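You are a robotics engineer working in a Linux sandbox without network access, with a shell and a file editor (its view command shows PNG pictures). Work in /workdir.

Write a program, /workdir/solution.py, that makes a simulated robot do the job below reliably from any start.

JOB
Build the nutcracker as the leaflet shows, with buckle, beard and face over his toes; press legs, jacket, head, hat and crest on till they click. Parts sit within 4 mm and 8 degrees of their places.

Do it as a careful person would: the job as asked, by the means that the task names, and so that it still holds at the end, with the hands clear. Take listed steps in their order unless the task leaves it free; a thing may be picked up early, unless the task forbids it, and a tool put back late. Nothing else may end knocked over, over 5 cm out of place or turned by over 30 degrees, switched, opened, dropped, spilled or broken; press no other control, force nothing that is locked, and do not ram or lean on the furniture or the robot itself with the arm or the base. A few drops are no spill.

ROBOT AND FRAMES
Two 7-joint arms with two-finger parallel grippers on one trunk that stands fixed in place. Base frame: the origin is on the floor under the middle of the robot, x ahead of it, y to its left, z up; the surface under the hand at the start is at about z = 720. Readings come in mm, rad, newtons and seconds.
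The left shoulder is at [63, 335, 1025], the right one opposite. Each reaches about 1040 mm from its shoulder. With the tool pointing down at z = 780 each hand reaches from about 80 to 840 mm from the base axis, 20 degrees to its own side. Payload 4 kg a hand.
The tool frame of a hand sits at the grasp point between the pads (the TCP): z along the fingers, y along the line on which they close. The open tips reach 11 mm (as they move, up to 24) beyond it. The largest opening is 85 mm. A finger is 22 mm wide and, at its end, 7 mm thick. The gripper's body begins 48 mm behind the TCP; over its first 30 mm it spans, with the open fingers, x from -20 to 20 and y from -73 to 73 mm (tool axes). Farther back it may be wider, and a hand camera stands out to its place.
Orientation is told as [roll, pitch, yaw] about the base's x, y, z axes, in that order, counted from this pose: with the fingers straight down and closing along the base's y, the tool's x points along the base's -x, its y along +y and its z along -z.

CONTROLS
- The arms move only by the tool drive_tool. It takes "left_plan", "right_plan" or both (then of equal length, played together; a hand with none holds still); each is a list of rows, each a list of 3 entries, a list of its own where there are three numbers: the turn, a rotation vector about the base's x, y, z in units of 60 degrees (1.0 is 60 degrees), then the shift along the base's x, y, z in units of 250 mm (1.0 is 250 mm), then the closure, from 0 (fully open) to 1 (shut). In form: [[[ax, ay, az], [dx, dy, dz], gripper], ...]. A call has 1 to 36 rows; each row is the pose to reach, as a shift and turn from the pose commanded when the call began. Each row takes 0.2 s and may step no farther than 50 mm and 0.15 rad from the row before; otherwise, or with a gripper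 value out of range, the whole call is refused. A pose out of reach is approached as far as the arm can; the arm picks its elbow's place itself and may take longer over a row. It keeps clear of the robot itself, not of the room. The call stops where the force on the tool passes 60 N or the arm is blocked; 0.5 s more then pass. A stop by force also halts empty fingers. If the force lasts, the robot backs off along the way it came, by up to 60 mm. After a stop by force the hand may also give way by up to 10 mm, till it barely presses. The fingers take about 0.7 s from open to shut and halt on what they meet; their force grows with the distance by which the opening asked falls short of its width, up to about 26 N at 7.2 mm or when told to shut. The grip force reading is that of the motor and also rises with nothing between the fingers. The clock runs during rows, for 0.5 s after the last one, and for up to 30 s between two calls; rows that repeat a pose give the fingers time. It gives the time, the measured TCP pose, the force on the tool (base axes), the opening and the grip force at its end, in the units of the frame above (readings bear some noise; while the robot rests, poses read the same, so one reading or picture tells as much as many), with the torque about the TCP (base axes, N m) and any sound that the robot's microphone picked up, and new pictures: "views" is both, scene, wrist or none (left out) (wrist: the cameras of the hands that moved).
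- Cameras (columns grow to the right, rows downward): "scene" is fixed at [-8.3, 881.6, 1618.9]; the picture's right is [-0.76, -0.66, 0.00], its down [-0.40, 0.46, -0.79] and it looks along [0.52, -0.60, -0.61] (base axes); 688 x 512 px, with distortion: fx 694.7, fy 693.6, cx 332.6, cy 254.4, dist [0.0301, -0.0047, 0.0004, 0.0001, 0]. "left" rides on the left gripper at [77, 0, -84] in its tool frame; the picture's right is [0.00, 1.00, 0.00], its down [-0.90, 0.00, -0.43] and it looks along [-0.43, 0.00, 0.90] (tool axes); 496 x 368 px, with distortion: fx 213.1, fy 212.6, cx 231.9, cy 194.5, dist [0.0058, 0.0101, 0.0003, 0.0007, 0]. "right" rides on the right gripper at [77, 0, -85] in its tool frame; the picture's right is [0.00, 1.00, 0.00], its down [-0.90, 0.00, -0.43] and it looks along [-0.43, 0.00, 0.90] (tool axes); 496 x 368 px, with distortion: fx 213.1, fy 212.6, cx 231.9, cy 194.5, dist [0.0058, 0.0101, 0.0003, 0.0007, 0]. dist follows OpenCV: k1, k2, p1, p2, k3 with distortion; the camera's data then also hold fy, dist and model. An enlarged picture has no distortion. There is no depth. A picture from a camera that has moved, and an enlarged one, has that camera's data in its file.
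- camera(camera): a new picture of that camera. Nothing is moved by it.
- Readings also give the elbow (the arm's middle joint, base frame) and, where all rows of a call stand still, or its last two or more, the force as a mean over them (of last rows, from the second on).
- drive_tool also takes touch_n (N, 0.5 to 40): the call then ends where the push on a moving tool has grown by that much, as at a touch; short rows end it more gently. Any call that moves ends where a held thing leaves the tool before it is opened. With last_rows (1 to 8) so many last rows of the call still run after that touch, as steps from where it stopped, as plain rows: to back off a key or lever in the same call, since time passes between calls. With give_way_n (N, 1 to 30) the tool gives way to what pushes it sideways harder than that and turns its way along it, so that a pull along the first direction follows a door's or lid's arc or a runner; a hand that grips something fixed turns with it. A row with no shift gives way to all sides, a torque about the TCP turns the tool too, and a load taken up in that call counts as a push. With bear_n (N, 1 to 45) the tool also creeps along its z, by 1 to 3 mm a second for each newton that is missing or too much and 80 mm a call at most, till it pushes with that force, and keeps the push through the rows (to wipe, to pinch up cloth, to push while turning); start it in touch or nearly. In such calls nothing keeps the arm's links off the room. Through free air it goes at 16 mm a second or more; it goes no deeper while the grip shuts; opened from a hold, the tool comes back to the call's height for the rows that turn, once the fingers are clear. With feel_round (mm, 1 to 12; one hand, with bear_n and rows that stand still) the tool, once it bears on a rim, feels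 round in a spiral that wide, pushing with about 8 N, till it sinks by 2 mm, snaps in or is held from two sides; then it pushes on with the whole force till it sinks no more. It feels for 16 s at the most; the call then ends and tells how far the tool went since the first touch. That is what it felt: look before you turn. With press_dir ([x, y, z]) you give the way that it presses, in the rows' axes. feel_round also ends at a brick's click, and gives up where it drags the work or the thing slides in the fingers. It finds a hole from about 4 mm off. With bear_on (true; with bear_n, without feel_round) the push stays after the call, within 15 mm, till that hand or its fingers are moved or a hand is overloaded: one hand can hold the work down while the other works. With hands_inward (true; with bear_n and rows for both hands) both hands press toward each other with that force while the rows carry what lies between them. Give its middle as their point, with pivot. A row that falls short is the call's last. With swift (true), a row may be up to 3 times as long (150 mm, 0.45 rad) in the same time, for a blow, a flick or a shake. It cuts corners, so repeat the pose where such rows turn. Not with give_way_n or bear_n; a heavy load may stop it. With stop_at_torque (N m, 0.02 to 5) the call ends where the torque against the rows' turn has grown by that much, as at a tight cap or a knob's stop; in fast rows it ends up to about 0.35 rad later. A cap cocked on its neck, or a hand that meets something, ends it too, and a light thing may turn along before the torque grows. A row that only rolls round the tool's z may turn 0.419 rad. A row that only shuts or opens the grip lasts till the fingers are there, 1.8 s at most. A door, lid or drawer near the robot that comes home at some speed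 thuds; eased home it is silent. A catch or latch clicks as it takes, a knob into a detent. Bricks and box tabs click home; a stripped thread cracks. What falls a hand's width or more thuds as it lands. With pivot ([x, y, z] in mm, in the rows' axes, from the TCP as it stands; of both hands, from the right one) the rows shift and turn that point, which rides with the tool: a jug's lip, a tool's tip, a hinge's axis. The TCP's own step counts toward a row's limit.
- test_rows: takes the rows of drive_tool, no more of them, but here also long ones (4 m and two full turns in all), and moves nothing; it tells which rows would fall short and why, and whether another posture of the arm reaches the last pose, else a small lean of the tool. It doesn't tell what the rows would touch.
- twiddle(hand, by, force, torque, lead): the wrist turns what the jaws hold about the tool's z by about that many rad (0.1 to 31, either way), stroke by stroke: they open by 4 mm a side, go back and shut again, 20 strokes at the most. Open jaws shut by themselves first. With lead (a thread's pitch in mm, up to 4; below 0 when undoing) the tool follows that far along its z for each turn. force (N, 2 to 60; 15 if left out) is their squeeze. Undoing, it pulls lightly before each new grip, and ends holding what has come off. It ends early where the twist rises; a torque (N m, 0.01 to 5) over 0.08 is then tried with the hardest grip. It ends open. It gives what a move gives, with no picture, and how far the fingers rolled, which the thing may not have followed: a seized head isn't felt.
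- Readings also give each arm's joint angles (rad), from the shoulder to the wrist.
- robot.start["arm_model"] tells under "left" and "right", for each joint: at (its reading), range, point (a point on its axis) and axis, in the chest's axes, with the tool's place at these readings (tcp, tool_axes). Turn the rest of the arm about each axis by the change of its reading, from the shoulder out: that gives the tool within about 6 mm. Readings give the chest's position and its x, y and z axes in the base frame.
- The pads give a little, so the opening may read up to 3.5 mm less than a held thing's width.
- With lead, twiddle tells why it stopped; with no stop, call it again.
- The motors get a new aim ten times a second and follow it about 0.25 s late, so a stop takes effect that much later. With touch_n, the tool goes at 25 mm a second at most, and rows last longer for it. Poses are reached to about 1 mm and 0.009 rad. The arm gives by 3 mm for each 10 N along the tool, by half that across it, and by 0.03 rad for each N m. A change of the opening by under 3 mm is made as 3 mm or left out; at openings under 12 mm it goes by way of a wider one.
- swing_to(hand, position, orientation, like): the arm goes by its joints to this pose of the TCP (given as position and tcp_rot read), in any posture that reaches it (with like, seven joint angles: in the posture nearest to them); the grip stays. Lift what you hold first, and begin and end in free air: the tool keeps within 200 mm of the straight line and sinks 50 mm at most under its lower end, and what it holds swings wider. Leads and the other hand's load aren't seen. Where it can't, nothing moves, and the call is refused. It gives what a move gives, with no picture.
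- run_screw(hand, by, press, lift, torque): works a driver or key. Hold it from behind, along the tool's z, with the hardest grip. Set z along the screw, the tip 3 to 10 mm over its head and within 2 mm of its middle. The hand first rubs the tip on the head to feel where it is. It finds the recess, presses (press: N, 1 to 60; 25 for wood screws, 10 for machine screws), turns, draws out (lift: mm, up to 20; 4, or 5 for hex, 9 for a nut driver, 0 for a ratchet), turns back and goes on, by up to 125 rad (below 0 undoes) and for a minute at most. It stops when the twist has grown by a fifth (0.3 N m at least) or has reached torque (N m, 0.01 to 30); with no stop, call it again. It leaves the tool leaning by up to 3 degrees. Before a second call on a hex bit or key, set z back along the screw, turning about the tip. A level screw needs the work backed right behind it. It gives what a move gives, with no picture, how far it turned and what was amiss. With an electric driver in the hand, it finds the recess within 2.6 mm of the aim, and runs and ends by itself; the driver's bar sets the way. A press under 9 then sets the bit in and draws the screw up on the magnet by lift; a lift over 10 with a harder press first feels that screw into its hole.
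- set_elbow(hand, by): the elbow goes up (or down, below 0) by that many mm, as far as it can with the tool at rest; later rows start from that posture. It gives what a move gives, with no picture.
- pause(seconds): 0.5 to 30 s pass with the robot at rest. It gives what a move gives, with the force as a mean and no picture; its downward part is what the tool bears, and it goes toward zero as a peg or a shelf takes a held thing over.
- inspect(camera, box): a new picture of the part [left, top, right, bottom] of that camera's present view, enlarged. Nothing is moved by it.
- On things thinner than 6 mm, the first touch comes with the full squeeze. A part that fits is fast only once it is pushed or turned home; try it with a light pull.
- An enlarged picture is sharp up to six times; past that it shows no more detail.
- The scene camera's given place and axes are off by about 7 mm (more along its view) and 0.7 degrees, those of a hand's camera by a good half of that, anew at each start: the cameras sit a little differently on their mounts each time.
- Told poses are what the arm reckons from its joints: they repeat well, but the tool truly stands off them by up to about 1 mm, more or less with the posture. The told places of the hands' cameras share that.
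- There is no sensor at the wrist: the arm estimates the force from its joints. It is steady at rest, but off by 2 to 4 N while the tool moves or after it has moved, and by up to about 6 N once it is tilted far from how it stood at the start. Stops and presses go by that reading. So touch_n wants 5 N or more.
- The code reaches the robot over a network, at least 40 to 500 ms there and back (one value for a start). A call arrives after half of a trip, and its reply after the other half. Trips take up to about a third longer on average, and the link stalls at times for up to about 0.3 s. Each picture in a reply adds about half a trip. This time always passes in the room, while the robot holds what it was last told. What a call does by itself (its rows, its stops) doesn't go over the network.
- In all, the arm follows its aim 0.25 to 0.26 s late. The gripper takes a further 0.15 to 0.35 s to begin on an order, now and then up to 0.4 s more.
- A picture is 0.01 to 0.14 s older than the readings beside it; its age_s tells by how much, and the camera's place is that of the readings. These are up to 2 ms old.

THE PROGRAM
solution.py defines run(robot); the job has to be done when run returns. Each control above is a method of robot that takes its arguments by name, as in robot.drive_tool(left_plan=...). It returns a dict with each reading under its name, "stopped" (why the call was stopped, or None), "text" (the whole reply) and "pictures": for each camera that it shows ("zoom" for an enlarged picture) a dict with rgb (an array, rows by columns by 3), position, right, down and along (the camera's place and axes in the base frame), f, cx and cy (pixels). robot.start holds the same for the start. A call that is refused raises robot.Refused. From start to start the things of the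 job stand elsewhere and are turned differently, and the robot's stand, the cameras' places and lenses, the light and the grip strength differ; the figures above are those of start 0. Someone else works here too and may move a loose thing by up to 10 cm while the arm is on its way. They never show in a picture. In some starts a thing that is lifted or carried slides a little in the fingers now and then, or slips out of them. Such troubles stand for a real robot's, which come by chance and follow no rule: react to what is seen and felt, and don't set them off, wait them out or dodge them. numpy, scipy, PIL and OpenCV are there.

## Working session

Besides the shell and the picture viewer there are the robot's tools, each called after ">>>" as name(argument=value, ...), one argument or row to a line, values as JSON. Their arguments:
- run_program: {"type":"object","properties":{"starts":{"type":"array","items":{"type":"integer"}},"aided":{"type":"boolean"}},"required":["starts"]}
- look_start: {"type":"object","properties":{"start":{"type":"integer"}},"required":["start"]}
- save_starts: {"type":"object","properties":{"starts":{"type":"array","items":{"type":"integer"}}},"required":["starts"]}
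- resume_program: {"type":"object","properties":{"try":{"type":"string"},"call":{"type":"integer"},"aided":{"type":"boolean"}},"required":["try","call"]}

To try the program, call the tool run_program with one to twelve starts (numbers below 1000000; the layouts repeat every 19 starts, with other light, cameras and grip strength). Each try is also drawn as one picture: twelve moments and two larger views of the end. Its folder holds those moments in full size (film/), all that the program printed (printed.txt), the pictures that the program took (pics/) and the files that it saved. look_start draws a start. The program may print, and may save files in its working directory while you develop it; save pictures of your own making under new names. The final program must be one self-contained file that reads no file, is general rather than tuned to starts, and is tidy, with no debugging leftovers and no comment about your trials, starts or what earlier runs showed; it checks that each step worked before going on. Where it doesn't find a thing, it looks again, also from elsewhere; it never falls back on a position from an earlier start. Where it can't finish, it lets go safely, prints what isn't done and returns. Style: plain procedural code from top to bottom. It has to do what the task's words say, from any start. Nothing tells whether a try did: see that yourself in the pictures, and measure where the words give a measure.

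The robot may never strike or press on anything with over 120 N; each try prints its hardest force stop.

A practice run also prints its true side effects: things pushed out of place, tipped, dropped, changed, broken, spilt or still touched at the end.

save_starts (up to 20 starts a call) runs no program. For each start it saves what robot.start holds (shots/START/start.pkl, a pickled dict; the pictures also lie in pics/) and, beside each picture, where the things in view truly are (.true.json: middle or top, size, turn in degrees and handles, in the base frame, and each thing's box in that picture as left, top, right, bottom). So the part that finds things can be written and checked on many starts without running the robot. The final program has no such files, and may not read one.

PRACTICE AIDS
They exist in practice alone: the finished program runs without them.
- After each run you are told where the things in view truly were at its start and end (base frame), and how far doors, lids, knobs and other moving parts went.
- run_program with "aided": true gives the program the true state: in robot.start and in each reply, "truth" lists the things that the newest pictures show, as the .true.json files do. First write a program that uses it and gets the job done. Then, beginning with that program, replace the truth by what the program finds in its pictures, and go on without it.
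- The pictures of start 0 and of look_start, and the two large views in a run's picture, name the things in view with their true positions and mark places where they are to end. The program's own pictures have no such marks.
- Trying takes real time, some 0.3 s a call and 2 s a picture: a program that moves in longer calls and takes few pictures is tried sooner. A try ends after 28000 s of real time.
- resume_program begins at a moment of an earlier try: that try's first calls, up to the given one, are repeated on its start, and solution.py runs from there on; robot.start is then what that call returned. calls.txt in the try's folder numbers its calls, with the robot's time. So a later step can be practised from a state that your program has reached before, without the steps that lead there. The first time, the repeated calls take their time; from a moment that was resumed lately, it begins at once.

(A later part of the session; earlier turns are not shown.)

```bash
cd /workdir && cat src/a_shapes.py src/b_vision.py
```

```text
"""Builds the nutcracker: finds each part with the hand cameras, plans a grip for it and presses it on.

Lengths are in mm. A pose is a 4x4 matrix. A part's z is its upright axis and its front is -y.
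"""
from types import SimpleNamespace as Bag

import cv2
import numpy as np
from scipy.ndimage import maximum_filter
from scipy.optimize import least_squares
from scipy.spatial import ConvexHull, Delaunay, cKDTree
from scipy.spatial.transform import Rotation as Rot

UP = np.array([0.0, 0.0, 1.0])
COLOURS = ['red', 'gold', 'wood', 'skin', 'blue', 'green', 'white', 'black']


# ---------------------------------------------------------------- poses

def norm(v):
    return np.linalg.norm(v, axis=-1)


def unit(v):
    return v / np.maximum(norm(v), 1e-9)[..., None]


def ramp(value, low, high):
    return np.clip((value - low) / (high - low), 0, 1)


def frame(rot=np.eye(3), at=(0, 0, 0)):
    pose = np.eye(4)
    pose[:3, :3], pose[:3, 3] = rot, at
    return pose


def shift(*by):
    return frame(at=np.ravel(by))


def turn(axis, degrees):
    return frame(Rot.from_euler(axis, degrees, degrees=True).as_matrix())


def spin(vector):
    return Rot.from_rotvec(vector).as_matrix()


def rotvec(rot):
    return Rot.from_matrix(rot).as_rotvec()


def inverse(pose):
    return np.linalg.inv(pose)


def apply(pose, points):
    return points @ pose[:3, :3].T + pose[:3, 3]


def apart(a, b):
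    """Distance and angle (degrees) between two poses."""
    return norm(a[:3, 3] - b[:3, 3]), np.degrees(norm(rotvec(a[:3, :3] @ b[:3, :3].T)))


# ---------------------------------------------------------------- shapes of the things

def turned(colour, *profile, at=(0, 0), sides=24, arc=None, oval=1.0):
    """A round piece, from rows of (radius, height)."""
    a = np.radians(np.linspace(*arc, sides) if arc else np.arange(sides) * 360 / sides)
    return colour, np.array([np.c_[at[0] + r * np.cos(a), at[1] + oval * r * np.sin(a), np.full(sides, z)]
                             for r, z in profile])


def squared(colour, *profile, at=(0, 0)):
    """A four-sided piece, from rows of (half width, half depth, height[, shift along y])."""
    return colour, np.array([[(at[0] + i * x, at[1] + sum(off) + j * y, z)
                              for i, j in ((1, -1), (1, 1), (-1, 1), (-1, -1))] for x, y, z, *off in profile], float)


def pair(make, x):
    return [make(x), make(-x)]


SHAPES = {
    'leaflet': [squared('white', (210, 1.5, 0, 1.5), (210, 1.5, 265, 154.5)),
                squared('white', (210, 94, 0, 99), (210, 94, 3, 99))],
    'board': [squared('wood', (85, 115, 0), (85, 115, 20.5)),
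              squared('wood', (28, 11.2, 20.5), (28, 11.2, 109.5), at=(0, 75))],
    'plinth': [squared('green', (65, 47, 0), (65, 47, 23), (64, 46, 24)),
               turned('hole', (5.5, 24), at=(-47, -28), sides=12),
               *pair(lambda x: turned('wood', (4, 24), (4, 35.8), (2.8, 37), at=(x, 0), sides=12), 14.5),
               *pair(lambda x: turned('black', (9.5, 24), (8.7, 28.6), (6.7, 32.7), (3.6, 35.2), (0.5, 36.2),
                                      at=(x, -24), sides=16, oval=1.16), 14.5)],
    'leg': [turned('black', (11.8, 0), (11.8, 6), (10.7, 13), (12.1, 36.6)),
            turned('gold', (13, 36.6), (13, 41), (11.6, 42)), turned('white', (11.6, 42), (12.6, 68)),
            turned('wood', (4, 68), (4, 77.5), (2.6, 79), sides=12), turned('hole', (5.3, 0), sides=12)],
    'skirt': [turned('gold', (29, 0), (29, 4.9), sides=32), turned('red', (29, 4.9), (28.6, 11), (25.1, 28), sides=32),
              squared('wood', (9, 9, 28), (9, 9, 49.5), (7.5, 7.5, 51))],
    'belt': [turned('black', (25.2, 0), (26, 0.8), (26, 10.2), (25.2, 11), sides=32),
             squared('hole', (9.3, 9.3, 11)), squared('hole', (10.3, 10.3, 0)),
             squared('gold', (7.9, 1.4, 0.5), (7.9, 1.4, 10.5), at=(0, -26.8))],
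    'jacket': [turned('red', (24, 0), (25, 1), (28, 57), (27, 58), sides=32), turned('gold', (12.5, 58), (12.5, 66)),
               squared('wood', (7, 7, 66), (7, 7, 75.5), (5.5, 5.5, 77)), squared('hole', (10.4, 10.4, 0)),
               *pair(lambda x: squared('hole', (5.3, 6.3, 58), at=(x, 0)), 19.5),
               squared('red', (5, 3.6, 3, 38.5), (5, 3.6, 52, 29.4)),
               squared('white', (1, 3.3, 28.4, -26.8), (11, 3.3, 43.8, -28.8), (11, 3.3, 63.9, -28.8))],
    'arm': [squared('gold', (18.9, 10.8, 0), (18.9, 10.8, 5), (17.9, 9.8, 6.2)),
            squared('wood', (3, 4, -12.5), (4, 5, -11.5), (4, 5, 0), at=(-13.3, 0)),
            turned('gold', (10.6, -7.4), (10.6, 0), at=(7.7, 0), sides=20),
            turned('red', (8.4, -58), (10.4, -7.4), at=(7.7, 0), sides=20),
            turned('gold', (9.1, -64), (9.1, -58), at=(7.7, 0), sides=20),
            turned('white', (3.5, -76), (7.6, -71), (6.5, -64), at=(7.7, 0), sides=12)],
    'head': [turned('white', (27.2, 2), (27.2, 21), (24.2, 40.7), sides=20, arc=(-15, 195)),
             turned('skin', (22.6, 0), (23.6, 1), (24, 41), (23, 42), sides=32),
             squared('skin', (3.6, 5.5, 18, -25.5), (1.5, 2, 31, -22)),
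             turned('wood', (6, 42), (6, 51.5), (4.5, 53), sides=16), squared('hole', (8.3, 8.3, 0))],
    'hat': [turned('gold', (26, 0), (26, 7.6), sides=32), turned('blue', (26, 7.6), (25, 8.9), (27.4, 34.7), sides=32),
            turned('gold', (27.4, 34.7), (28.1, 38.9), sides=32), turned('blue', (28.1, 38.9), (27, 40), sides=32),
            turned('wood', (3.5, 40), (3.5, 47.8), (2.3, 49), sides=12), turned('hole', (7.2, 0), sides=16)],
    'crest': [turned('gold', (9, 0), (9, 9.4), (6.35, 12.3), (9, 15.7), (9.5, 20.4), (6.9, 25.2), (1.7, 28.3), sides=20),
              turned('hole', (4.9, 0), sides=12)],
    'staff': [turned('white', (4.4, 0), (4.4, 137), sides=16),
              turned('gold', (6.9, 137), (6.9, 150), (4.1, 152), (9, 157.5), (9, 164), (3, 171), sides=16)],
}


def build(pieces, spacing):
    """Turns pieces into convex solids (for sight lines), points on their edges and coloured points on their skin."""
    solids, edges, skin = [], [], []
    for colour, rings in pieces:
        count, sides = rings.shape[:2]
        after = np.roll(rings, -1, 1)
        if colour == 'hole':
            out = UP if rings[0, 0, 2] > 0 else -UP
            edges += [(a, b, out, out, True) for a, b in zip(rings[0], after[0])]
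            continue
        faces = unit(np.cross(after[1:] - rings[:-1], rings[1:] - after[:-1]))
        around = np.concatenate([np.tile(-UP, (1, sides, 1)), faces, np.tile(UP, (1, sides, 1))])
        for i, j in np.ndindex(count, sides):
            edges.append((rings[i, j], after[i, j], around[i, j], around[i + 1, j], around[i, j] @ around[i + 1, j] < 0.85))
        for i, j in np.ndindex(count - 1, sides):
            edges.append((rings[i, j], rings[i + 1, j], faces[i, j - 1], faces[i, j], sides == 4))
        for i in range(count - 1):
            normals = np.vstack([faces[i], -UP, UP])
            solids.append(np.c_[normals, np.sum(normals * np.vstack([rings[i], rings[i, 0], rings[i + 1, 0]]), 1)])
        middles = np.repeat(rings[[0, -1]].mean(1, keepdims=True), sides, 1)
        low = np.concatenate([middles[:1], rings])
        high = np.concatenate([rings, middles[1:]])
        corners = np.array([low, np.roll(low, -1, 1), np.roll(high, -1, 1), high]).reshape(4, -1, 3)
        for a, b, c in (corners[[0, 1, 2]], corners[[0, 2, 3]]):
            area = norm(np.cross(b - a, c - a)) / 2
            skin.append(np.c_[a, b, c, around.reshape(-1, 3), area, np.full(len(a), COLOURS.index(colour))])
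    rows = []
    for a, b, left, right, sharp in edges:
        steps = int(norm(b - a) / spacing * 1.5 + 0.75)
        rows += [np.r_[a + (b - a) * (i + 0.5) / steps, unit(b - a), left, right, sharp] for i in range(steps)]
    rows, skin = np.array(rows), np.vstack(skin)
    area = np.cumsum(skin[:, 12])
    marks = np.arange(0.5, area[-1] / spacing ** 2)
    skin = skin[np.searchsorted(area, marks * spacing ** 2)]
    u, v = np.sqrt(marks * 0.7548777 % 1)[:, None], (marks * 0.5698403 % 1)[:, None]
    points = (1 - u) * skin[:, :3] + u * (1 - v) * skin[:, 3:6] + u * v * skin[:, 6:9]
    outer = ~inside(solids, points + 0.3 * skin[:, 9:12])
    corners = np.vstack([rings.reshape(-1, 3) for _, rings in pieces])
    return Bag(solids=solids, edge=rows[:, :3], along=rows[:, 3:6], left=rows[:, 6:9], right=rows[:, 9:12],
               sharp=rows[:, 12] > 0, skin=points[outer], normal=skin[outer, 9:12], colour=skin[outer, 13].astype(int),
               corners=corners, middle=(corners.min(0) + corners.max(0)) / 2,
               radius=norm(corners.max(0) - corners.min(0)) / 2)


def inside(solids, points):
    return np.any([(points @ planes[:, :3].T < planes[:, 3]).all(1) for planes in solids], 0)


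def hidden(solids, points, eye):
    """Which of the points have one of the solids between them and the eye."""
    rays = unit(eye - points)
    start = points + 0.4 * rays
    out = np.zeros(len(points), bool)
    for planes in solids:
        rate = rays @ planes[:, :3].T
        meet = (planes[:, 3] - 0.03 - start @ planes[:, :3].T) / np.where(np.abs(rate) < 1e-9, 1e-9, rate)
        enter = np.where(rate < 0, meet, 0).max(1).clip(0)
        out |= enter < np.minimum(np.where(rate >= 0, meet, 1e4).min(1), norm(eye - points))
    return out


SPACING = {'leaflet': 12, 'board': 5, 'plinth': 3, 'crest': 1.3}
MODELS = {kind: build(pieces, SPACING.get(kind, 2)) for kind, pieces in SHAPES.items()}


def merged(members):
    """One model from several, given as (model, pose) pairs."""
    whole = Bag(solids=[solid for model, pose in members for solid in moved_solids(model.solids, pose)])
    for key in ('edge', 'skin', 'corners'):
        setattr(whole, key, np.vstack([apply(pose, getattr(model, key)) for model, pose in members]))
    for key in ('along', 'left', 'right', 'normal'):
        setattr(whole, key, np.vstack([getattr(model, key) @ pose[:3, :3].T for model, pose in members]))
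    for key in ('sharp', 'colour'):
        setattr(whole, key, np.concatenate([getattr(model, key) for model, _ in members]))
    whole.middle = (whole.corners.min(0) + whole.corners.max(0)) / 2
    return whole


def moved_solids(solids, pose):
    turned_normals = [planes[:, :3] @ pose[:3, :3].T for planes in solids]
    return [np.c_[normals, planes[:, 3] + normals @ pose[:3, 3]] for normals, planes in zip(turned_normals, solids)]


def lying(kind, roll):
    """The pose in which a part lies along x on the plane z = 0, rolled by so many degrees."""
    model = MODELS[kind]
    poses = [turn('y', 90 + pitch) @ turn('z', roll) for pitch in np.arange(-12, 30, 0.5)]
    centre = model.skin.mean(0)
    pose = min(poses, key=lambda p: -apply(p, model.corners - centre)[:, 2].min())
    middle = apply(pose, model.middle * UP)
    return shift(-middle[0], -middle[1], -apply(pose, model.corners)[:, 2].min()) @ pose


# ---------------------------------------------------------------- fitting shapes to pictures

def likeness(rgb):
    """How well each pixel agrees with each of the COLOURS, from 0 to 1."""
    hue, sat, val = cv2.split(cv2.cvtColor(np.float32(rgb / 255), cv2.COLOR_RGB2HSV))
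    hue = (hue + 60) % 360 - 60

    def band(a, b, c, d):
        return ramp(hue, a, b) * ramp(hue, d, c)

    return np.float32(np.dstack([
        band(-35, -15, 10, 20) * ramp(sat, 0.15, 0.35),
        band(22, 32, 56, 72) * ramp(sat, 0.15, 0.42) * ramp(val, 0.08, 0.2),
        band(12, 25, 55, 80) * ramp(sat, 0.06, 0.16) * ramp(val, 0.15, 0.35),
        band(2, 12, 32, 46) * ramp(sat, 0.1, 0.22) * ramp(sat, 0.72, 0.55) * ramp(val, 0.15, 0.35),
        band(190, 210, 240, 265) * ramp(sat, 0.13, 0.3),
        band(75, 115, 175, 200) * ramp(sat, 0.04, 0.12),
        ramp(sat, 0.32, 0.15) * ramp(val, 0.22, 0.45),
        ramp(sat * val, 0.17, 0.07) * (1 - 0.5 * ramp(val, 0.35, 0.7))]))


def view_of(picture, eye_error, gain):
    axes = Rot.from_matrix(np.c_[picture['right'], picture['down'], picture['along']]).as_matrix()
    told = frame(axes, picture['position'])
    rgb = cv2.GaussianBlur(np.float32(picture['rgb']), (0, 0), 0.8)
    return Bag(told=told, pose=told @ eye_error, f=picture['f'], centre=np.array([picture['cx'], picture['cy']]),
               size=np.array(rgb.shape[1::-1]), rgb=rgb, tone=12 * np.sqrt(rgb + 6), like=likeness(rgb / gain), blockers=[])


def project(view, points):
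    """Pixels of the points, and the points in the camera's frame."""
    local = (points - view.pose[:3, 3]) @ view.pose[:3, :3]
    return view.centre + view.f * local[..., :2] / np.maximum(local[..., 2:], 1), local


def in_picture(view, points):
    pixels, local = project(view, points)
    return (pixels > 3).all(-1) & (pixels < view.size - 4).all(-1) & (local[..., 2] > 20)


def sample(image, pixels):
    where = np.float32(pixels).reshape(len(pixels), -1, 2)
    values = cv2.remap(image, where, None, cv2.INTER_LINEAR, borderMode=cv2.BORDER_REPLICATE)
    return values.reshape(pixels.shape[:-1] + image.shape[2:])


def visible(model, pose, view, most, whole=False):
    """The edge points and skin points that the camera sees; with whole, also those outside its picture or covered."""
    eye = apply(inverse(pose), view.pose[:3, 3])
    rays = unit(eye - model.edge)
    left, right = np.sum(rays * model.left, 1), np.sum(rays * model.right, 1)
    edges = np.flatnonzero((left * right < 0) | (model.sharp & (left > 0) & (right > 0)))
    edges = edges[::1 + len(model.edge) // (4 * most)]
    skin = np.arange(0, len(model.skin), 1 + len(model.skin) // (2 * most))
    facing = np.sum(unit(eye - model.skin[skin]) * model.normal[skin], 1)
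    skin, facing = skin[facing > 0.2], facing[facing > 0.2]
    points = np.vstack([model.edge[edges], model.skin[skin]])
    world = apply(pose, points)
    seen = np.ones(len(points), bool) if whole else in_picture(view, world)
    seen[seen] = ~hidden(model.solids, points[seen], eye)
    if not whole:
        seen[seen] = ~hidden(view.blockers, world[seen], view.pose[:3, 3])
    on_edge, on_skin = seen[:len(edges)], seen[len(edges):]
    edges, skin = edges[on_edge], skin[on_skin]
    share = np.bincount(model.colour, minlength=len(COLOURS))[model.colour[skin]] / len(model.colour)
    return Bag(edge=model.edge[edges], along=model.along[edges], length=norm(np.cross(rays[edges], model.along[edges])),
               skin=model.skin[skin], colour=model.colour[skin], area=facing[on_skin] * np.minimum(share ** -0.5, 4))


def edge_normals(view, seen, pose):
    pixels, local = project(view, apply(pose, seen.edge))
    tangent = unit(project(view, apply(pose, seen.edge + 0.1 * seen.along))[0] - pixels)
    return pixels, local, tangent, np.c_[-tangent[:, 1], tangent[:, 0]]


def match_edges(view, seen, pose, reach):
    """For each edge point: how many pixels off the nearest clear edge lies, how clear it is, and how the point
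    moves across it per mm along the base's axes."""
    pixels, local, tangent, normal = edge_normals(view, seen, pose)
    steps = np.arange(-np.ceil(reach) - 2, np.ceil(reach) + 2.1)
    strips = (pixels[:, None, None] + normal[:, None, None] * steps[:, None, None]
              + tangent[:, None, None] * np.array([[-2], [0], [2]]))
    profile = sample(view.tone, strips).mean(2)
    slope = norm(profile[:, 2:] - profile[:, :-2]) / 2
    before, peak, after = slope[:, :-2], slope[:, 1:-1], slope[:, 2:]
    worth = ((peak >= before) & (peak > after)) * peak / (peak + 4) * np.exp(-(steps[2:-2] / reach) ** 2)
    best = np.arange(len(worth)), worth.argmax(1)
    before, peak, after = before[best], peak[best], after[best]
    offset = steps[2:-2][best[1]] + np.clip(0.5 * (after - before) / np.maximum(2 * peak - before - after, 1e-6), -1, 1)
    rate = view.f / local[:, 2:] * np.c_[normal, -np.sum(normal * local[:, :2], 1) / local[:, 2]]
    return offset, ramp(peak, 1, 4.5) * (worth[best] > 0), rate @ view.pose[:3, :3].T


def pixel_size(view, point):
    return project(view, point)[1][2] / view.f


def refine(model, start, view, axes, slack, reach):
    """Pulls the model's edges onto the picture's. Slack tells how far it may shift along and turn about the axes."""
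    pose, hub = start, model.middle * UP
    mm = pixel_size(view, apply(pose, hub))
    to_axes = np.kron(np.eye(2), axes.T)
    stiffness = to_axes.T @ np.diag(1 / np.r_[slack[:3], np.radians(slack[3:])] ** 2) @ to_axes
    for count, span in enumerate(np.geomspace(max(reach / mm, 2), max(0.7 / mm, 1.8), 8)):
        if count % 3 == 0:
            seen = visible(model, pose, view, 700)
        if len(seen.edge) < 12:
            break
        offset, clear, rate = match_edges(view, seen, pose, span)
        centre = apply(pose, hub)
        jacobian = np.c_[rate, np.cross(apply(pose, seen.edge) - centre, rate)]
        weight = clear * seen.length / (1 + (offset / (0.4 * span)) ** 2)
        weight *= 60 / len(weight) / max(0.25 / mm, 0.4) ** 2
        drift = np.r_[apply(start, hub) - centre, rotvec(start[:3, :3] @ pose[:3, :3].T)]
        step = np.linalg.solve(jacobian.T @ (jacobian * weight[:, None]) + stiffness,
                               jacobian.T @ (weight * offset) + stiffness @ drift)
        pose = frame(spin(step[3:]), centre + step[:3]) @ shift(-centre) @ pose
    return pose


def evidence(model, pose, view):
    """Sums of (edges met, edges in sight, colours met, colours in sight)."""
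    seen = visible(model, pose, view, 1500)
    if min(len(seen.edge), len(seen.skin)) < 12:
        return np.array([0, 1, 0, 1.0])
    near = max(0.6 / pixel_size(view, apply(pose, model.middle)), 1.2)
    offset, clear, _ = match_edges(view, seen, pose, near)
    like = sample(view.like[..., :4], project(view, apply(pose, seen.skin))[0])
    like = np.c_[like, sample(view.like[..., 4:], project(view, apply(pose, seen.skin))[0])]
    return np.array([seen.length @ (clear * ramp(np.abs(offset), 1.6 * near, 0.6 * near)), seen.length.sum(),
                     seen.area @ like[np.arange(len(like)), seen.colour], seen.area.sum()])


def ranking(sums):
    """Scores rows of evidence against each other, so that explaining more of the picture counts."""
    return ((sums[..., 0] - 0.3 * sums[..., 1]) / sums[..., 1].max()
            + (sums[..., 2] - 0.35 * sums[..., 3]) / sums[..., 3].max())


def coarse_maps(view, shrink):
    """Small pictures: edge strength in 8 directions, then likeness to each colour, inside a neutral border."""
    size = tuple(np.maximum(view.size * shrink, 8).astype(int).tolist())
    small = cv2.resize(view.tone, size, interpolation=cv2.INTER_AREA)
    gx, gy = cv2.Sobel(small, -1, 1, 0) / 8, cv2.Sobel(small, -1, 0, 1) / 8
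    xx, xy, yy = (gx * gx).sum(2), (gx * gy).sum(2), (gy * gy).sum(2)
    strength, angle = ramp(np.sqrt(xx + yy), 1.5, 12) ** 0.7, np.arctan2(2 * xy, xx - yy)
    maps = [cv2.dilate(np.float32(strength * np.cos(angle - k * np.pi / 4).clip(0) ** 2), np.ones((2, 2))) for k in range(8)]
    maps = [cv2.GaussianBlur(m, (0, 0), 0.7) for m in maps]
    maps += [cv2.resize(like, size, interpolation=cv2.INTER_AREA) for like in cv2.split(view.like)]
    return np.pad(np.array(maps), ((0, 0), (1, 1), (1, 1)), constant_values=0.3), np.array(size)


def best_shifts(model, view, guesses, offsets, step):
    """Slides each guess over the offsets; gives the best pose for each, the most promising first."""
    maps, size = coarse_maps(view, min(1, pixel_size(view, apply(guesses[0], model.middle)) / (0.6 * step)))
    slides = np.float32(offsets @ view.pose[:3, :3])
    poses, sums = [], []
    for guess in guesses:
        seen = visible(model, guess, view, 220, whole=True)
        normal = edge_normals(view, seen, guess)[3]
        layer = np.r_[np.round(np.arctan2(normal[:, 1], normal[:, 0]) * 8 / np.pi).astype(int) % 8, 8 + seen.colour]
        local = np.float32(project(view, apply(guess, np.vstack([seen.edge, seen.skin])))[1])
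        scale = np.float32(view.f) / np.maximum(local[:, 2, None] + slides[:, 2], 1)
        u, v = [np.clip(((local[:, k, None] + slides[:, k]) * scale + np.float32(view.centre[k] + 0.5))
                        * np.float32(size[k] / view.size[k]) + 1, 0, size[k] + 1).astype(int) for k in (0, 1)]
        values = maps[layer[:, None], v, u]
        edges, colours = seen.length @ values[:len(normal)], seen.area @ values[len(normal):]
        best = np.argmax(edges / (seen.length.sum() + 1) + colours / (seen.area.sum() + 1))
        poses.append(shift(offsets[best]) @ guess)
        sums.append([edges[best], seen.length.sum(), colours[best], seen.area.sum()])
    return [poses[i] for i in np.argsort(-ranking(np.array(sums) + 1e-6))]


def locate(model, view, guesses, span, step, slack, axes=None, tries=3):
    """The pose near one of the guesses that best explains the picture, with its quality (0 to 1).

    Span tells how far to search along each of the axes. With no axes the thing rests on a level top: then x runs
    along a lying thing, which is free to roll about it.
    """
    counts = [np.arange(-(reach // step), reach // step + 1) * step for reach in span]
    offsets = np.stack(np.meshgrid(*counts), -1).reshape(-1, 3) @ (np.eye(3) if axes is None else axes).T
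    starts = []
    for pose in best_shifts(model, view, guesses, offsets, step):
        if len(starts) < tries and all(apart(pose, other)[1] > 3 * tries for other in starts):
            starts.append(pose)
    fits = []
    for pose in starts:
        own_axes, own_slack = axes, np.array(slack, float)
        if axes is None:
            own_axes = turn('z', np.degrees(np.arctan2(pose[1, 2], pose[0, 2])))[:3, :3]
            own_slack[3] = 20 if pose[2, 2] < 0.7 else slack[3]
        fits.append(refine(model, pose, view, own_axes, own_slack, 1.5 * step))
    sums = np.array([evidence(model, pose, view) for pose in fits])
    best = ranking(sums).argmax()
    edges, colours = sums[best, 0] / sums[best, 1], sums[best, 2] / sums[best, 3]
    return Bag(pose=fits[best], quality=edges ** 0.6 * colours ** 0.4)
```

```bash
cd /workdir && cat src/c_arm.py
```

```text
# ---------------------------------------------------------------- what the program knows

JOB = Bag()
HANDS = {}
DOWN = frame(np.diag([-1.0, 1.0, -1.0]))
UPPER_ARM, FOREARM, WRIST_TO_TCP = 420.8, 314.4, 309.5


class GiveUp(Exception):
    pass


def begin(robot):
    vars(JOB).update(robot=robot, reply=robot.start, table=720.0, poses={}, placed={}, shunned=[], grips={}, top=None)
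    for name, side in (('left', 1), ('right', -1)):
        picture = robot.start['pictures'][name]
        hand = HANDS[name] = Bag(name=name, side=side, shoulder=np.array([61, 333 * side, 1025.0]), opening=85.0,
                                 eye_error=np.eye(4), gain=np.array([1.04, 1, 0.95]), load=None, hold=None)
        hand.lens = view_of(picture, hand.eye_error, hand.gain)
        hand.mount = inverse(tool(hand)) @ hand.lens.told


def kind_of(name):
    return name.split()[0]


def model_of(name):
    return MODELS[kind_of(name)]


def reading(hand, what):
    return np.array(JOB.reply[f'{hand.name}_{what}'], float)


def tool(hand):
    return frame(Rot.from_euler('xyz', reading(hand, 'tcp_rot')).as_matrix(), reading(hand, 'position')) @ DOWN


def set_pose(name, pose):
    """Notes where a thing is; the figure goes with its plinth."""
    JOB.poses[name] = pose
    if name == 'plinth':
        JOB.poses.update({part: pose @ place for part, place in JOB.placed.items()})


# ---------------------------------------------------------------- reach and clearance

def tip(gap):
    """How far the finger tips stand beyond the TCP at this opening."""
    return np.sqrt(57.15 ** 2 - (gap / 2 - 5) ** 2) - 32.1


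def hand_boxes(gap):
    """The hand as boxes (x from, to, y from, to, z from, to) in the tool frame, each mirrored in y."""
    g, t = gap / 2, tip(gap)
    wide = max(g + 36, 70)
    return np.array([[-11, 11, g, g + 7.5, t - 38, t], [-8, 8, g, g + 14, t - 40, t - 6],
                     [-20, 20, 0.6 * g, g + 35, -60, t - 39], [-21, 21, -wide, wide, -100, -47],
                     [-58, 43, -43, 43, -230, -82], [38, 106, -26, 26, -130, -81],
                     [0, 90, -50, 50, -180, -140], [-54, 54, -54, 54, -360, -230]])


def load_boxes(name):
    return np.array([np.c_[rings.min((0, 1)), rings.max((0, 1))].ravel()
                     for colour, rings in SHAPES[kind_of(name)] if colour != 'hole'])


def box_distance(poses, boxes, points, mirror=True):
    """For each pose, the least distance from its boxes to the points (below 0 where they overlap)."""
    middles, halves = np.float32(boxes[:, ::2] + boxes[:, 1::2]) / 2, np.float32(boxes[:, 1::2] - boxes[:, ::2]) / 2
    low, high = (middles - halves).min(0) - 40, (middles + halves).max(0) + 40
    out = np.full(len(poses), 40.0)
    for i, pose in enumerate(np.float32(poses)):
        local = pose[:3, :3].T @ points.T - (pose[:3, 3] @ pose[:3, :3])[:, None]
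        if mirror:
            local[1] = np.abs(local[1])
        local = local[:, ((local > low[:, None]) & (local < high[:, None])).all(0)]
        if local.size:
            out[i] = min(40, (np.abs(local - middles[:, :, None]) - halves[:, :, None]).max(1).min())
    return out


def above_table(poses, boxes):
    """How far the lowest corner of the boxes stands above the table."""
    up = poses[..., 2, :3].copy()
    up[..., 1] = -np.abs(up[..., 1])
    lowest = np.minimum(up[..., None, :] * boxes[..., ::2], up[..., None, :] * boxes[..., 1::2]).sum(-1).min(-1)
    return poses[..., 2, 3] + lowest - JOB.table


def obstacles(without=None):
    """Points on everything that stands on the table."""
    clouds = [np.array([[0, 0, 0]])]
    for name, pose in JOB.poses.items():
        if name != without:
            model = model_of(name)
            every = max(1, round((4.5 / SPACING.get(kind_of(name), 2)) ** 2))
            clouds.append(apply(pose, np.vstack([model.skin[::every], model.edge[model.sharp][::3]])))
    points = np.vstack(clouds)
    points = np.float32(points[np.abs(points[:, 2] - JOB.table) > 0.5])
    return Bag(points=points, tree=cKDTree(points))


def posture(hand, poses):
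    """The arm with its elbow up: wrist and elbow, stretch, wrist bend, the forearm's roll and the whole roll."""
    fingers = poses[..., :3, 2]
    wrist = poses[..., :3, 3] - WRIST_TO_TCP * fingers
    stretch, out = norm(wrist - hand.shoulder), unit(wrist - hand.shoulder)
    along = np.clip((UPPER_ARM ** 2 - FOREARM ** 2 + stretch ** 2) / (2 * stretch), 0, UPPER_ARM - 0.5)[..., None]
    hinge = unit(np.cross(UP, out))
    lift = np.sqrt(UPPER_ARM ** 2 - along ** 2) * np.cross(out, hinge)
    forearm = unit(wrist - hand.shoulder - along * out - lift)
    across = np.cross(hinge, forearm)
    cosine = np.sum(forearm * fingers, -1)
    closing = poses[..., :3, 1]
    closing = closing - (np.sum(closing * forearm, -1) / (1.0001 + cosine))[..., None] * (forearm + fingers)
    return Bag(wrist=wrist, hub=hand.shoulder + along * out, lift=lift, hinge=hinge, stretch=stretch,
               bend=np.arccos(cosine.clip(-1, 1)),
               roll=np.arctan2(np.sum(fingers * hinge, -1), np.sum(fingers * across, -1)),
               twist=np.arctan2(np.sum(closing * across, -1), -np.sum(closing * hinge, -1)))


def in_reach(arm):
    return (arm.stretch > 290) & (arm.stretch < 728) & (arm.bend < 1.95)


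def wrap(angle):
    return (angle + np.pi) % (2 * np.pi) - np.pi


def effort(hand, poses):
    """How awkward the poses are for the arm; endless where it can't reach them, or a little above them."""
    arm = posture(hand, poses)
    raised = norm(arm.wrist + 30 * UP - hand.shoulder)
    cost = (1.2 * ramp(raised, 660, 730) ** 2 + ramp(arm.bend, 1.6, 1.95) + 0.3 * ramp(arm.bend, 0.4, 0.1)
            + 0.5 * ramp(np.abs(wrap(arm.twist - arm.roll)), 2.2, np.pi) + 0.5 * ramp(np.abs(arm.roll), 1.2, 2.2)
            + 0.4 * np.arccos(-poses[..., 2, 2].clip(-1, 1)) ** 2 + ramp(arm.stretch, 380, 290))
    for shunned_hand, pose in JOB.shunned:
        if shunned_hand is hand:
            alike = np.sum(poses[..., :3, :3] * pose[:3, :3], (-1, -2)) > 2.8
            cost = cost + 3 * (alike & (norm(poses[..., :3, 3] - pose[:3, 3]) < 45))
    crossed = hand.side * arm.wrist[..., 1] < -180
    return np.where(in_reach(arm) & (raised < 729) & (poses[..., 2, 2] < 0.2) & ~crossed, cost, np.inf)


def clearance(hand, poses, gap, cloud, loaded=False):
    """The least room around the hand, its forearm and, if loaded, what it holds."""
    boxes = hand_boxes(gap)
    room = np.minimum(box_distance(poses, boxes, cloud.points), above_table(poses, boxes))
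    if loaded:
        room = np.minimum(room, box_distance(poses @ hand.hold, load_boxes(hand.load), cloud.points, mirror=False))
        corners = apply(hand.hold, model_of(hand.load).corners)
        room = np.minimum(room, (poses[:, 2, :3] @ corners.T).min(1) + poses[:, 2, 3] - JOB.table)
    arm = posture(hand, poses)
    sideways = norm(arm.lift)[:, None] * arm.hinge
    elbows = np.array([arm.hub + arm.lift * np.cos(a) + sideways * np.sin(a) for a in (-0.9, 0, 0.9)])
    spots = np.array([arm.wrist + (elbows - arm.wrist) * share for share in (0.2, 0.45, 0.7, 1)])
    return np.minimum(room, cloud.tree.query(spots, distance_upper_bound=100)[0].min((0, 1)) - 55)


# ---------------------------------------------------------------- moving

def between(start, end, turns=0, step=20, angle=0.12):
    """Poses from after start up to end: a straight shift, the shortest swing and a roll with extra whole turns."""
    axis = np.cross(start[:3, 2], end[:3, 2])
    swing = unit(axis) * np.arctan2(norm(axis), start[:3, 2] @ end[:3, 2])
    roll = rotvec((spin(swing) @ start[:3, :3]).T @ end[:3, :3])[2] + 2 * np.pi * turns
    way = end[:3, 3] - start[:3, 3]
    count = int(np.ceil(max(norm(way) / step, np.hypot(norm(swing), roll) / angle, 1)))
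    shares = np.arange(1, count + 1)[:, None] / count
    poses = np.tile(np.eye(4), (count, 1, 1))
    poses[:, :3, :3] = spin(shares * swing) @ start[:3, :3] @ spin(shares * roll * UP)
    poses[:, :3, 3] = start[:3, 3] + shares * way
    return poses


def rows_of(hand, start, poses):
    closure = float(np.clip(1 - hand.opening / 85, 0, 1))
    return {f'{hand.name}_plan': [[(rotvec(pose[:3, :3] @ start[:3, :3].T) / np.radians(60)).tolist(),
                                   ((pose[:3, 3] - start[:3, 3]) / 250).tolist(), closure] for pose in poses]}


def drive(hand, poses, **options):
    """Plays the poses as rows. Tells whether all were reached with no stop."""
    start = tool(hand)
    for first in range(0, len(poses), 36):
        part = poses[first:first + 36]
        JOB.reply = JOB.robot.drive_tool(**rows_of(hand, start, part), **options)
        if JOB.reply['stopped'] or 'as far as the arm can' in JOB.reply['text']:
            return False
        start = part[-1]
    return True


def slide(hand, pose, step=20, **options):
    """A short straight move."""
    return drive(hand, [*between(tool(hand), pose, step=step, angle=0.08), pose], **options)


def settle(hand, pose, point=np.zeros(3)):
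    """Nudges the hand until this point of the tool frame stands where the pose has it."""
    for _ in range(4):
        now = tool(hand)
        miss = apply(pose, point) - apply(now, point)
        if norm(miss * [1, 1, 0.5]) < 0.5 and apart(now, pose)[1] < 0.8:
            return
        slide(hand, pose if apart(now, pose)[1] >= 0.8 else shift(miss) @ now)


def fingers(hand, opening):
    hand.opening = opening
    drive(hand, [tool(hand)])
    return float(reading(hand, 'finger_gap'))


def reachable(hand, poses):
    """Asks the robot whether the arm can follow these poses from where it stands."""
    picked = np.unique(np.linspace(0, len(poses) - 1, min(len(poses), 36)).round().astype(int))
    try:
        return 'every row is in reach' in JOB.robot.test_rows(**rows_of(hand, tool(hand), np.array(poses)[picked]))['text']
    except JOB.robot.Refused:
        return False


def ways_out(hand, pose, room, margin):
    """Poses in the open that can be reached from this one by a straight move, with no less room on the way."""
    least = min(room(pose[None])[0] - 1, margin)
    found = [pose] if least >= margin else []
    home = unit((hand.shoulder - pose[:3, 3]) * [1, 1, 0])
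    for direction in (UP, unit(UP + 0.5 * home), -pose[:3, 2], unit(UP + 1.5 * home), unit(0.2 * UP + home)):
        poses = np.array([shift(direction * far) @ pose for far in np.arange(15, 330, 15)])
        rooms = room(poses)
        good = np.cumprod((rooms >= least) & in_reach(posture(hand, poses))) > 0
        found += list(poses[good & (rooms >= margin)][::3])
    return found


def routes(hand, goal, without):
    """Yields clear routes to the goal, the shortest first, as lists of (pose, extra turns on the way to it)."""
    start, cloud = tool(hand), obstacles(without or hand.load)
    gap = max(hand.opening, reading(hand, 'finger_gap'))
    joints = reading(hand, 'joint angles')
    rolled = hand.side * (joints[6] + joints[4])

    def room(poses):
        return clearance(hand, poses, gap, cloud, hand.load is not None)

    def length(stops):
        places = np.array([pose[:3, 3] for pose in (start, *stops, goal)])
        off_table = 2 * ramp(places[1:-1, 0], 570, 400).max() * 170 if hand.load else 0
        return norm(np.diff(places, axis=0)).sum() + off_table

    twists = [np.unwrap(np.r_[rolled, posture(hand, between(start, goal, turns)).twist])[-1] for turns in (0, -1, 1)]
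    roll = np.clip(posture(hand, goal).roll, -1.6, 1.6)
    windings = sorted((abs(twist - roll) - 0.5 * (turns == 0), turns) for twist, turns in zip(twists, (0, -1, 1)))
    for margin in (22, 10):
        pairs = sorted(((a, b) for a in ways_out(hand, start, room, margin) for b in ways_out(hand, goal, room, margin)),
                       key=length)
        for _, turns in windings[:2]:
            given = 0
            for first, last in pairs[:20] + pairs[20::max(1, len(pairs) // 100)]:
                poses = between(first, last, turns)
                if (in_reach(posture(hand, poses)).all() and room(poses[2::5]).min(initial=40) >= margin
                        and room(poses).min() >= margin):
                    yield [(first, 0), (last, turns), (goal, 0)]
                    given += 1
                    if given == 2:
                        break


def travel(hand, goal, then=(), without=None):
    """Goes to the goal by a clear route, provided that the arm can go on from there through the poses in then."""
    other = HANDS['left' if hand.name == 'right' else 'right']
    mine, theirs = [other.side * np.r_[pose[1, 3], posture(hand, pose).wrist[1]] for pose in (goal, tool(other))]
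    if theirs.min() - mine.max() < 400 and apart(tool(other), park_pose(other))[0] > 30:
        park(other)
    for route in routes(hand, goal, without):
        starts = [tool(hand)] + [pose for pose, _ in route]
        dense = [pose for start, (end, turns) in zip(starts, route) for pose in between(start, end, turns, 40, 0.2)]
        if reachable(hand, dense + list(then)):
            speeds = [(30, 0.12), (45, 0.14) if hand.load else (75, 0.3), (30, 0.12)]
            poses = [pose for start, (end, turns), speed in zip(starts, route, speeds) if max(apart(start, end)) > 0.01
                     for pose in [*between(start, end, turns, *speed), end]]
            return drive(hand, poses + [goal], swift=hand.load is None)
    return False


def park_pose(hand):
    return shift(420, 560 * hand.side, 1050) @ turn('y', -20) @ turn('z', 180) @ DOWN


def park(hand):
    """Takes the hand out of the other's way, and unwinds its wrist if that has flipped over."""
    pose = park_pose(hand)
    if travel(hand, pose) and abs(reading(hand, 'joint angles')[4]) < 1.6:
        return
    if apart(tool(hand), pose)[0] > 100 and not travel(hand, frame(tool(hand)[:3, :3], pose[:3, 3])):
        raise GiveUp(f'the {hand.name} arm finds no way back')
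    angles = Rot.from_matrix((pose @ DOWN)[:3, :3]).as_euler('xyz')
    JOB.reply = JOB.robot.swing_to(hand=hand.name, position=pose[:3, 3].tolist(), orientation=angles.tolist(),
                                   like=[-0.5, 0.1, 0, 1.9, 0, 0.8, 0])


def within_reach(hand, pose):
    """The pose, drawn toward the shoulder as far as the arm needs."""
    arm = posture(hand, pose)
    return shift(unit((hand.shoulder - arm.wrist) * [1, 1, 0]) * max(0, arm.stretch - 720) * 1.15) @ pose
```

```bash
cd /workdir && cat src/d_look.py
```

```text
# ---------------------------------------------------------------- looking for things

SURE, LIKELY = 0.62, 0.5
ALIKE = {'leg': 1, 'hat': 1, 'crest': 1, 'staff': 1, 'skirt': 90}       # degrees after which a part looks the same
ROLL_STEP = {'leg': 360, 'hat': 360, 'crest': 360, 'staff': 360, 'skirt': 30, 'jacket': 22.5, 'head': 30, 'arm': 45}
TELLTALE = {'leaflet': ('white', 50), 'board': ('wood', 45), 'plinth': ('green', 30), 'leg': ('gold', 6),
            'skirt': ('red', 15), 'belt': ('gold', 4), 'jacket': ('red', 20), 'arm': ('red', 9), 'head': ('skin', 13),
            'hat': ('blue', 15), 'crest': ('gold', 6), 'staff': ('gold', 7)}       # a colour and its patch's size
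ON_BOARD = {'leg 1': shift(60, -85, 21), 'leg 2': shift(60, -25, 21), 'belt': shift(-45, 5, 21),
            'staff': shift(-40, -55, 5), 'arm 1': shift(33.3, 75, 110) @ turn('y', 3),
            'arm 2': shift(-33.3, 75, 110) @ turn('z', 180) @ turn('y', 3)}
LOOSE = ['hat', 'jacket', 'skirt', 'head', 'crest']


def blockers(hand, pose, point, radius, without):
    """The solids of the hand, its load and the other things that could stand between its camera and the point."""
    gap = reading(hand, 'finger_gap')
    normals = np.repeat(np.eye(3), 2, 0) * np.tile([-1, 1], 3)[:, None]
    solids = [np.c_[normals, box * np.tile([-1, 1], 3)] for box in hand_boxes(gap)[:4]]
    solids = moved_solids(solids, pose) + moved_solids(solids[:3], pose @ np.diag([1, -1, 1, 1]))
    eye = apply(pose, hand.mount[:3, 3])
    line = np.linspace(eye, point, 30)
    for name, where in JOB.poses.items():
        model, where = model_of(name), pose @ hand.hold if name == hand.load else where
        if name not in without and norm(line - apply(where, model.middle)).min() < model.radius + radius:
            solids += moved_solids(model.solids, where)
    return solids


def snap(hand, points=None, margin=0, without=()):
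    """A picture from the hand's camera, enlarged to the points and so many mm round them."""
    lens = hand.lens
    lens.pose = tool(hand) @ hand.mount @ hand.eye_error
    middle = half = lens.size / 2
    if points is not None:
        pixels, local = project(lens, points)
        extent = np.ptp(pixels, axis=0) + 2 * margin * lens.f / max(local[:, 2].min(), 50)
        half = half * np.clip(max(extent / lens.size), 1 / 6, 1)
        middle = np.clip((pixels.min(0) + pixels.max(0)) / 2, half, lens.size - half)
    for _ in range(3):
        before = tool(hand)
        JOB.reply = JOB.robot.inspect(camera=hand.name, box=np.r_[middle - half, middle + half].round().astype(int).tolist())
        if apart(before, tool(hand))[0] < 0.3:
            break
    view = view_of(JOB.reply['pictures']['zoom'], hand.eye_error, hand.gain)
    if points is not None:
        view.blockers = blockers(hand, tool(hand), points.mean(0), norm(np.ptp(points, axis=0)) / 2, without)
    return view


def ray(view, pixels):
    return np.concatenate([(pixels - view.centre) / view.f, np.ones_like(pixels[..., :1])], -1) @ view.pose[:3, :3].T


def at_height(view, pixels, height):
    rays = ray(view, pixels)
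    return view.pose[:3, 3] + rays * (height - view.pose[2, 3]) / np.minimum(rays[..., 2:], -1e-3)


def support(name, point):
    """The height of what a loose thing would rest on at this point."""
    for base, half, height in (('board', (85, 115), 21), ('plinth', (65, 47), 24)):
        if kind_of(name) in TELLTALE.keys() - {'leaflet', 'board', 'plinth'} and base in JOB.poses:
            if (np.abs(apply(inverse(JOB.poses[base]), point)[:2]) < half).all():
                return JOB.table + height
    return JOB.table


def resting_poses(name):
    """Every way in which the thing can rest on the plane z = 0 about the origin."""
    kind = kind_of(name)
    step = 5 if kind in ('leaflet', 'board', 'plinth', 'staff') else 10
    standing = [] if kind in ('arm', 'staff') else [0] if ALIKE.get(kind) == 1 else range(0, ALIKE.get(kind, 360), step)
    rolls = np.arange(0, 360 if kind != 'skirt' else 90, ROLL_STEP[kind]) if kind in ROLL_STEP else []
    return [turn('z', yaw) for yaw in standing] + [turn('z', yaw) @ pose for pose in [lying(kind, roll) for roll in rolls]
                                                   for yaw in range(0, 360, step if len(rolls) < 4 else 15)]


def nearest_alike(name, pose, old):
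    """Of the poses in which the part looks the same, the one turned least from the old one."""
    step = ALIKE.get(kind_of(name), 360)
    offset = old[:3, :3].T @ pose[:3, :3]
    angle = np.degrees(np.arctan2(offset[0, 1] - offset[1, 0], offset[0, 0] + offset[1, 1]))
    return pose @ turn('z', step * round(angle / step))


def about(point, rotation):
    return shift(point) @ rotation @ shift(-point)


def rest_slack(name):
    lean = {'arm': 2.5, 'staff': 1.5, 'leg': 0.6}.get(kind_of(name), 0.3)
    return 5, 5, 1.0 if lean > 1 else 0.5, lean, lean, 8


def patches(name, view):
    """Pixels at which the thing's telltale colour shows on the table, with their strength, the strongest first."""
    colour, size = TELLTALE[kind_of(name)]
    pixels = np.float32(np.dstack(np.meshgrid(*map(np.arange, view.size))))
    ground = at_height(view, pixels, JOB.table + 20)
    weight = np.float32((np.abs(ground[..., :2] - [735, 50]) < [255, 750]).all(-1))
    for other, pose in sorted(JOB.poses.items(), key=lambda item: item[0] != 'board'):
        if other not in (name, 'plinth') and all(other != hand.load for hand in HANDS.values()):
            outline, local = project(view, apply(pose, model_of(other).corners))
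            if local[:, 2].min() > 20:
                hull = cv2.convexHull(np.int32(outline.round()))
                fade = (0.4 if colour in ('gold', 'skin') else 1) if other == 'board' else 0
                cv2.fillConvexPoly(weight, hull, fade)
                cv2.polylines(weight, [hull], True, fade, 5)
    spread = size / pixel_size(view, at_height(view, view.centre, JOB.table))
    strength = cv2.GaussianBlur(view.like[..., COLOURS.index(colour)] * weight, (0, 0), spread)
    peaks = np.argwhere((strength == maximum_filter(strength, int(4 * spread) + 3)) & (strength > 0.06))
    return sorted(((strength[v, u], np.array([u, v], float)) for v, u in peaks), key=lambda peak: -peak[0])


def find(name, overviews):
    """Looks closely at the patches of the thing's colour in these (hand, picture) pairs. Tells whether it is there."""
    model, (colour, size) = model_of(name), TELLTALE[kind_of(name)]
    telltale = model.skin[model.colour == COLOURS.index(colour)].mean(0)
    rests = resting_poses(name)
    leads = sorted(((strength, pixel, hand, view) for hand, view in overviews for strength, pixel in patches(name, view)[:5]),
                   key=lambda lead: -lead[0])
    best = Bag(quality=0)
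    for strength, pixel, hand, wide in leads[:6]:
        if best.quality > SURE and strength < 0.6 * leads[0][0] or best.quality > SURE + 0.1:
            break
        floor = support(name, at_height(wide, pixel, JOB.table + 30))
        marks = [apply(pose, telltale) for pose in rests]
        guesses = [shift(at_height(wide, pixel, floor + mark[2]) - mark) @ pose for pose, mark in zip(rests, marks)]
        span, step = 10 + size * (2.2 if name == 'leaflet' else 0.8), 1.2 + size / 8
        spread = np.vstack([apply(pose, model.corners[::3]) for pose in guesses[::5]])
        view = snap(hand, spread, span / 2, without=[name, *JOB.placed] if name == 'plinth' else [name])
        fit = locate(model if name != 'plinth' else figure(), view, guesses, (span, span, 0), step,
                     (10, 10, 2, 0.5, 0.5, 8), tries=6)
        best = max(best, fit, key=lambda option: option.quality)
    if best.quality > LIKELY:
        set_pose(name, best.pose)
    return best.quality > LIKELY


def figure():
    """The plinth with all that has been put on it."""
    return merged([(MODELS['plinth'], np.eye(4))] + [(model_of(name), place) for name, place in JOB.placed.items()])


def overview(hand, y, x=545, tilt=35):
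    """A wide picture of the table from above its near edge, or None where the hand can't get there."""
    pose = shift(x, y, 1045) @ turn('y', -tilt) @ turn('z', 180) @ DOWN
    if hand.load is None:
        hand.opening = 85
    if clearance(hand, pose[None], 85, obstacles(hand.load), hand.load is not None)[0] > 15 and travel(hand, pose):
        return snap(hand)


def search_for(name):
    """Looks for the thing all over the table, from one place after another."""
    last = JOB.poses.get(name, np.eye(4))[1, 3]
    stands = [(hand, y * hand.side, x, tilt) for hand in HANDS.values()
              for y, x, tilt in ((330, 545, 35), (100, 520, 35), (420, 640, 30), (220, 640, 20))]
    for hand, y, x, tilt in sorted(stands, key=lambda stand: abs(stand[1] - last) + 2 * stand[2] + 300 * bool(stand[0].load)):
        view = overview(hand, y, x, tilt)
        if view and find(name, [(hand, view)]):
            return
    raise GiveUp(f'the {name} is nowhere to be seen')


def balance(hand, view):
    """Takes the camera's colour cast from the grey of the table."""
    spots = np.mgrid[580:900:8, -500:600:8, :1].reshape(3, -1).T + JOB.table * UP
    colours = sample(view.rgb, project(view, spots[in_picture(view, spots)])[0])
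    grey = colours[(np.ptp(colours, axis=1) < 0.3 * colours.max(1)) & (colours.max(1) > 30)]
    hand.gain = np.median(grey / grey.mean(1, keepdims=True), axis=0) ** 0.85
    view.like = likeness(view.rgb / hand.gain)


def survey(names):
    views = [(hand, overview(hand, 330 * hand.side)) for hand in HANDS.values()]
    views = [(hand, view) for hand, view in views if view]
    for hand, view in views:
        balance(hand, view)
    for name in names:
        if not find(name, views):
            search_for(name)
            return survey(names[names.index(name) + 1:])
        if name == 'board':
            JOB.poses.update({part: JOB.poses['board'] @ place for part, place in ON_BOARD.items()})


def viewpoints(hand, point, distance):
    """Tool poses whose camera has the point at this distance, clear of the fingers."""
    out = point - hand.shoulder
    outward = np.degrees(np.arctan2(out[1], out[0]))
    spot = apply(hand.mount, distance * unit(np.array([0, -0.12, 1])))
    return np.array([shift(point) @ turn('z', outward + side) @ turn('y', -tilt) @ turn('z', roll) @ DOWN @ shift(-spot)
                     for side, tilt in [(0, 0), (0, 20), (0, 40), (-50, 25), (50, 25), (-30, 45), (30, 45)]
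                     for roll in range(0, 360, 20)])


def solve_eye(hand, shots, marks):
    """Fits the camera's true seat on the hand, and the plinth's place, to where its marks were seen."""
    start = JOB.poses['plinth']

    def unpack(x):
        return frame(spin(x[3:6] / 500), x[:3]), start @ frame(spin(x[9] / 100 * UP), x[6:9])

    def misses(x):
        eye_error, plinth = unpack(x)
        out = [x[:6] / 5, [(plinth[2, 3] - JOB.table) / 2]]
        for view, pixels in shots:
            view.pose = view.told @ eye_error
            seen, local = project(view, apply(plinth, marks))
            out.append(((seen - pixels) * local[:, 2:] / view.f / 0.3).ravel())
        return np.concatenate(out)

    result = least_squares(misses, np.zeros(10), loss='soft_l1')
    hand.eye_error, plinth = unpack(result.x)
    set_pose('plinth', plinth)
    return np.abs(result.fun[7:]).mean() * 0.3


def calibrate(hand):
    """Measures how the camera truly sits on the hand, from pictures of the plinth taken from different sides."""
    model = MODELS['plinth']
    marks = np.array([[x, y, 23] for x in (-65, 65) for y in (-47, 47)] + [[0, 0, 36]])
    shots, tried = [], []
    for distance in (250, 200, 260, 190, 230, 210, 250, 200, 240, 220, 200, 250):
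        plinth = JOB.poses['plinth']
        centre = apply(plinth, 24 * UP)
        poses = viewpoints(hand, centre, distance)
        looks = unit(centre - (poses @ hand.mount)[:, :3, 3])
        cost = effort(hand, poses) + 4 * ramp(-looks[:, 2], 0.8, 0.6)
        for earlier, look in tried:
            cost += 2 * ramp(np.sum(poses[:, :3, :3] * earlier[:3, :3], (1, 2)), 1.5, 3) + ramp(looks @ look, 0.75, 1)
        cost += 0.2 * ramp(np.sum(poses[:, :3, :3] * tool(hand)[:3, :3], (1, 2)), 3, -1)
        cost[(clearance(hand, poses, 85, obstacles()) < 30) | (above_table(poses, hand_boxes(85)) < 100)] = np.inf
        best = cost.argmin()
        tried.append((poses[best], looks[best]))
        if np.isinf(cost[best]) or not travel(hand, poses[best]):
            continue
        view = snap(hand, apply(plinth, model.corners), 16, without=['plinth'])
        guesses = [plinth @ turn('z', yaw) for yaw in (-4, 0, 4)]
        fit = locate(model, view, guesses, (15, 15, 9), 3, (10, 10, 10, 2, 2, 5), np.eye(3))
        if fit.quality < LIKELY:
            search_for('plinth')
            shots = []
            continue
        pose = refine(model, fit.pose, view, np.eye(3), np.array([10, 10, 10, 3, 3, 3]), 1)
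        shots.append((view, project(view, apply(pose, marks))[0]))
        if solve_eye(hand, shots, marks) > 0.7:
            shots = shots[-1:]
            solve_eye(hand, shots, marks)
        if len(shots) == 5:
            return JOB.poses['plinth'][2, 3]
    raise GiveUp(f'the {hand.name} camera could not be measured in')


def look_at_part(hand, name, thorough):
    """Measures a resting part from where the hand stands. Tells whether it is about where it was thought to be."""
    model, old = model_of(name), JOB.poses[name]
    middle = apply(old, model.middle * UP)
    span = 12 if thorough else 6
    view = snap(hand, apply(old, model.corners), span + 3, without=[name])
    guesses = [about(middle, turn('z', yaw)) @ old for yaw in (0, -6, 6)]
    fit = locate(model, view, guesses, (span, span, 0), 1.5, rest_slack(name))
    if thorough and (name in LOOSE + ['belt'] or old[2, 2] < 0.7 or fit.quality < SURE):
        under = shift(middle[0], middle[1], support(name, middle))
        others = [under @ pose for pose in resting_poses(name) if (pose[2, 2] > 0.7) == (old[2, 2] > 0.7) or fit.quality < SURE]
        fit = locate(model, view, guesses + others, (span, span, 0), 2, rest_slack(name), tries=6)
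    if fit.quality > LIKELY:
        JOB.poses[name] = nearest_alike(name, fit.pose, old)
    return fit.quality > LIKELY


def look_at_load(hand, lean=0):
    """Measures how the part sits in the fingers. Tells whether it is still there."""
    name, now = hand.load, tool(hand)
    gap = reading(hand, 'finger_gap')
    if gap < hand.width - 8 or gap < 3:
        return False
    model, old, axes = model_of(name), now @ hand.hold, now[:3, :3]
    view = snap(hand, apply(old, model.corners), 12, without=[name])
    pads = shift(0, 0, tip(gap) - 12)
    guesses = [now @ pads @ turn('y', swing) @ turn('x', lean * share) @ inverse(pads) @ hand.hold
               for swing in range(-30, 31, 5) for share in ((0, 0.35, 0.7, 1) if lean else (0,))]
    fit = locate(model, view, guesses, (12, 1.5, 15), 1.5, (4, 1, 4, 4 if lean else 1.5, 6, 1.5), axes)
    pose = nearest_alike(name, fit.pose, old)
    middle = shift(model.middle * UP)
    moved, swung = apart(pose @ middle, old @ middle)
    if moved < 2 and swung < 2.5:
        pose = refine(model, old, view, axes, np.array([0.7, 0.5, 0.5, 0.4, 0.4, 1]), 2)
    if fit.quality > LIKELY:
        hand.hold = inverse(now) @ pose
    return fit.quality > LIKELY
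```

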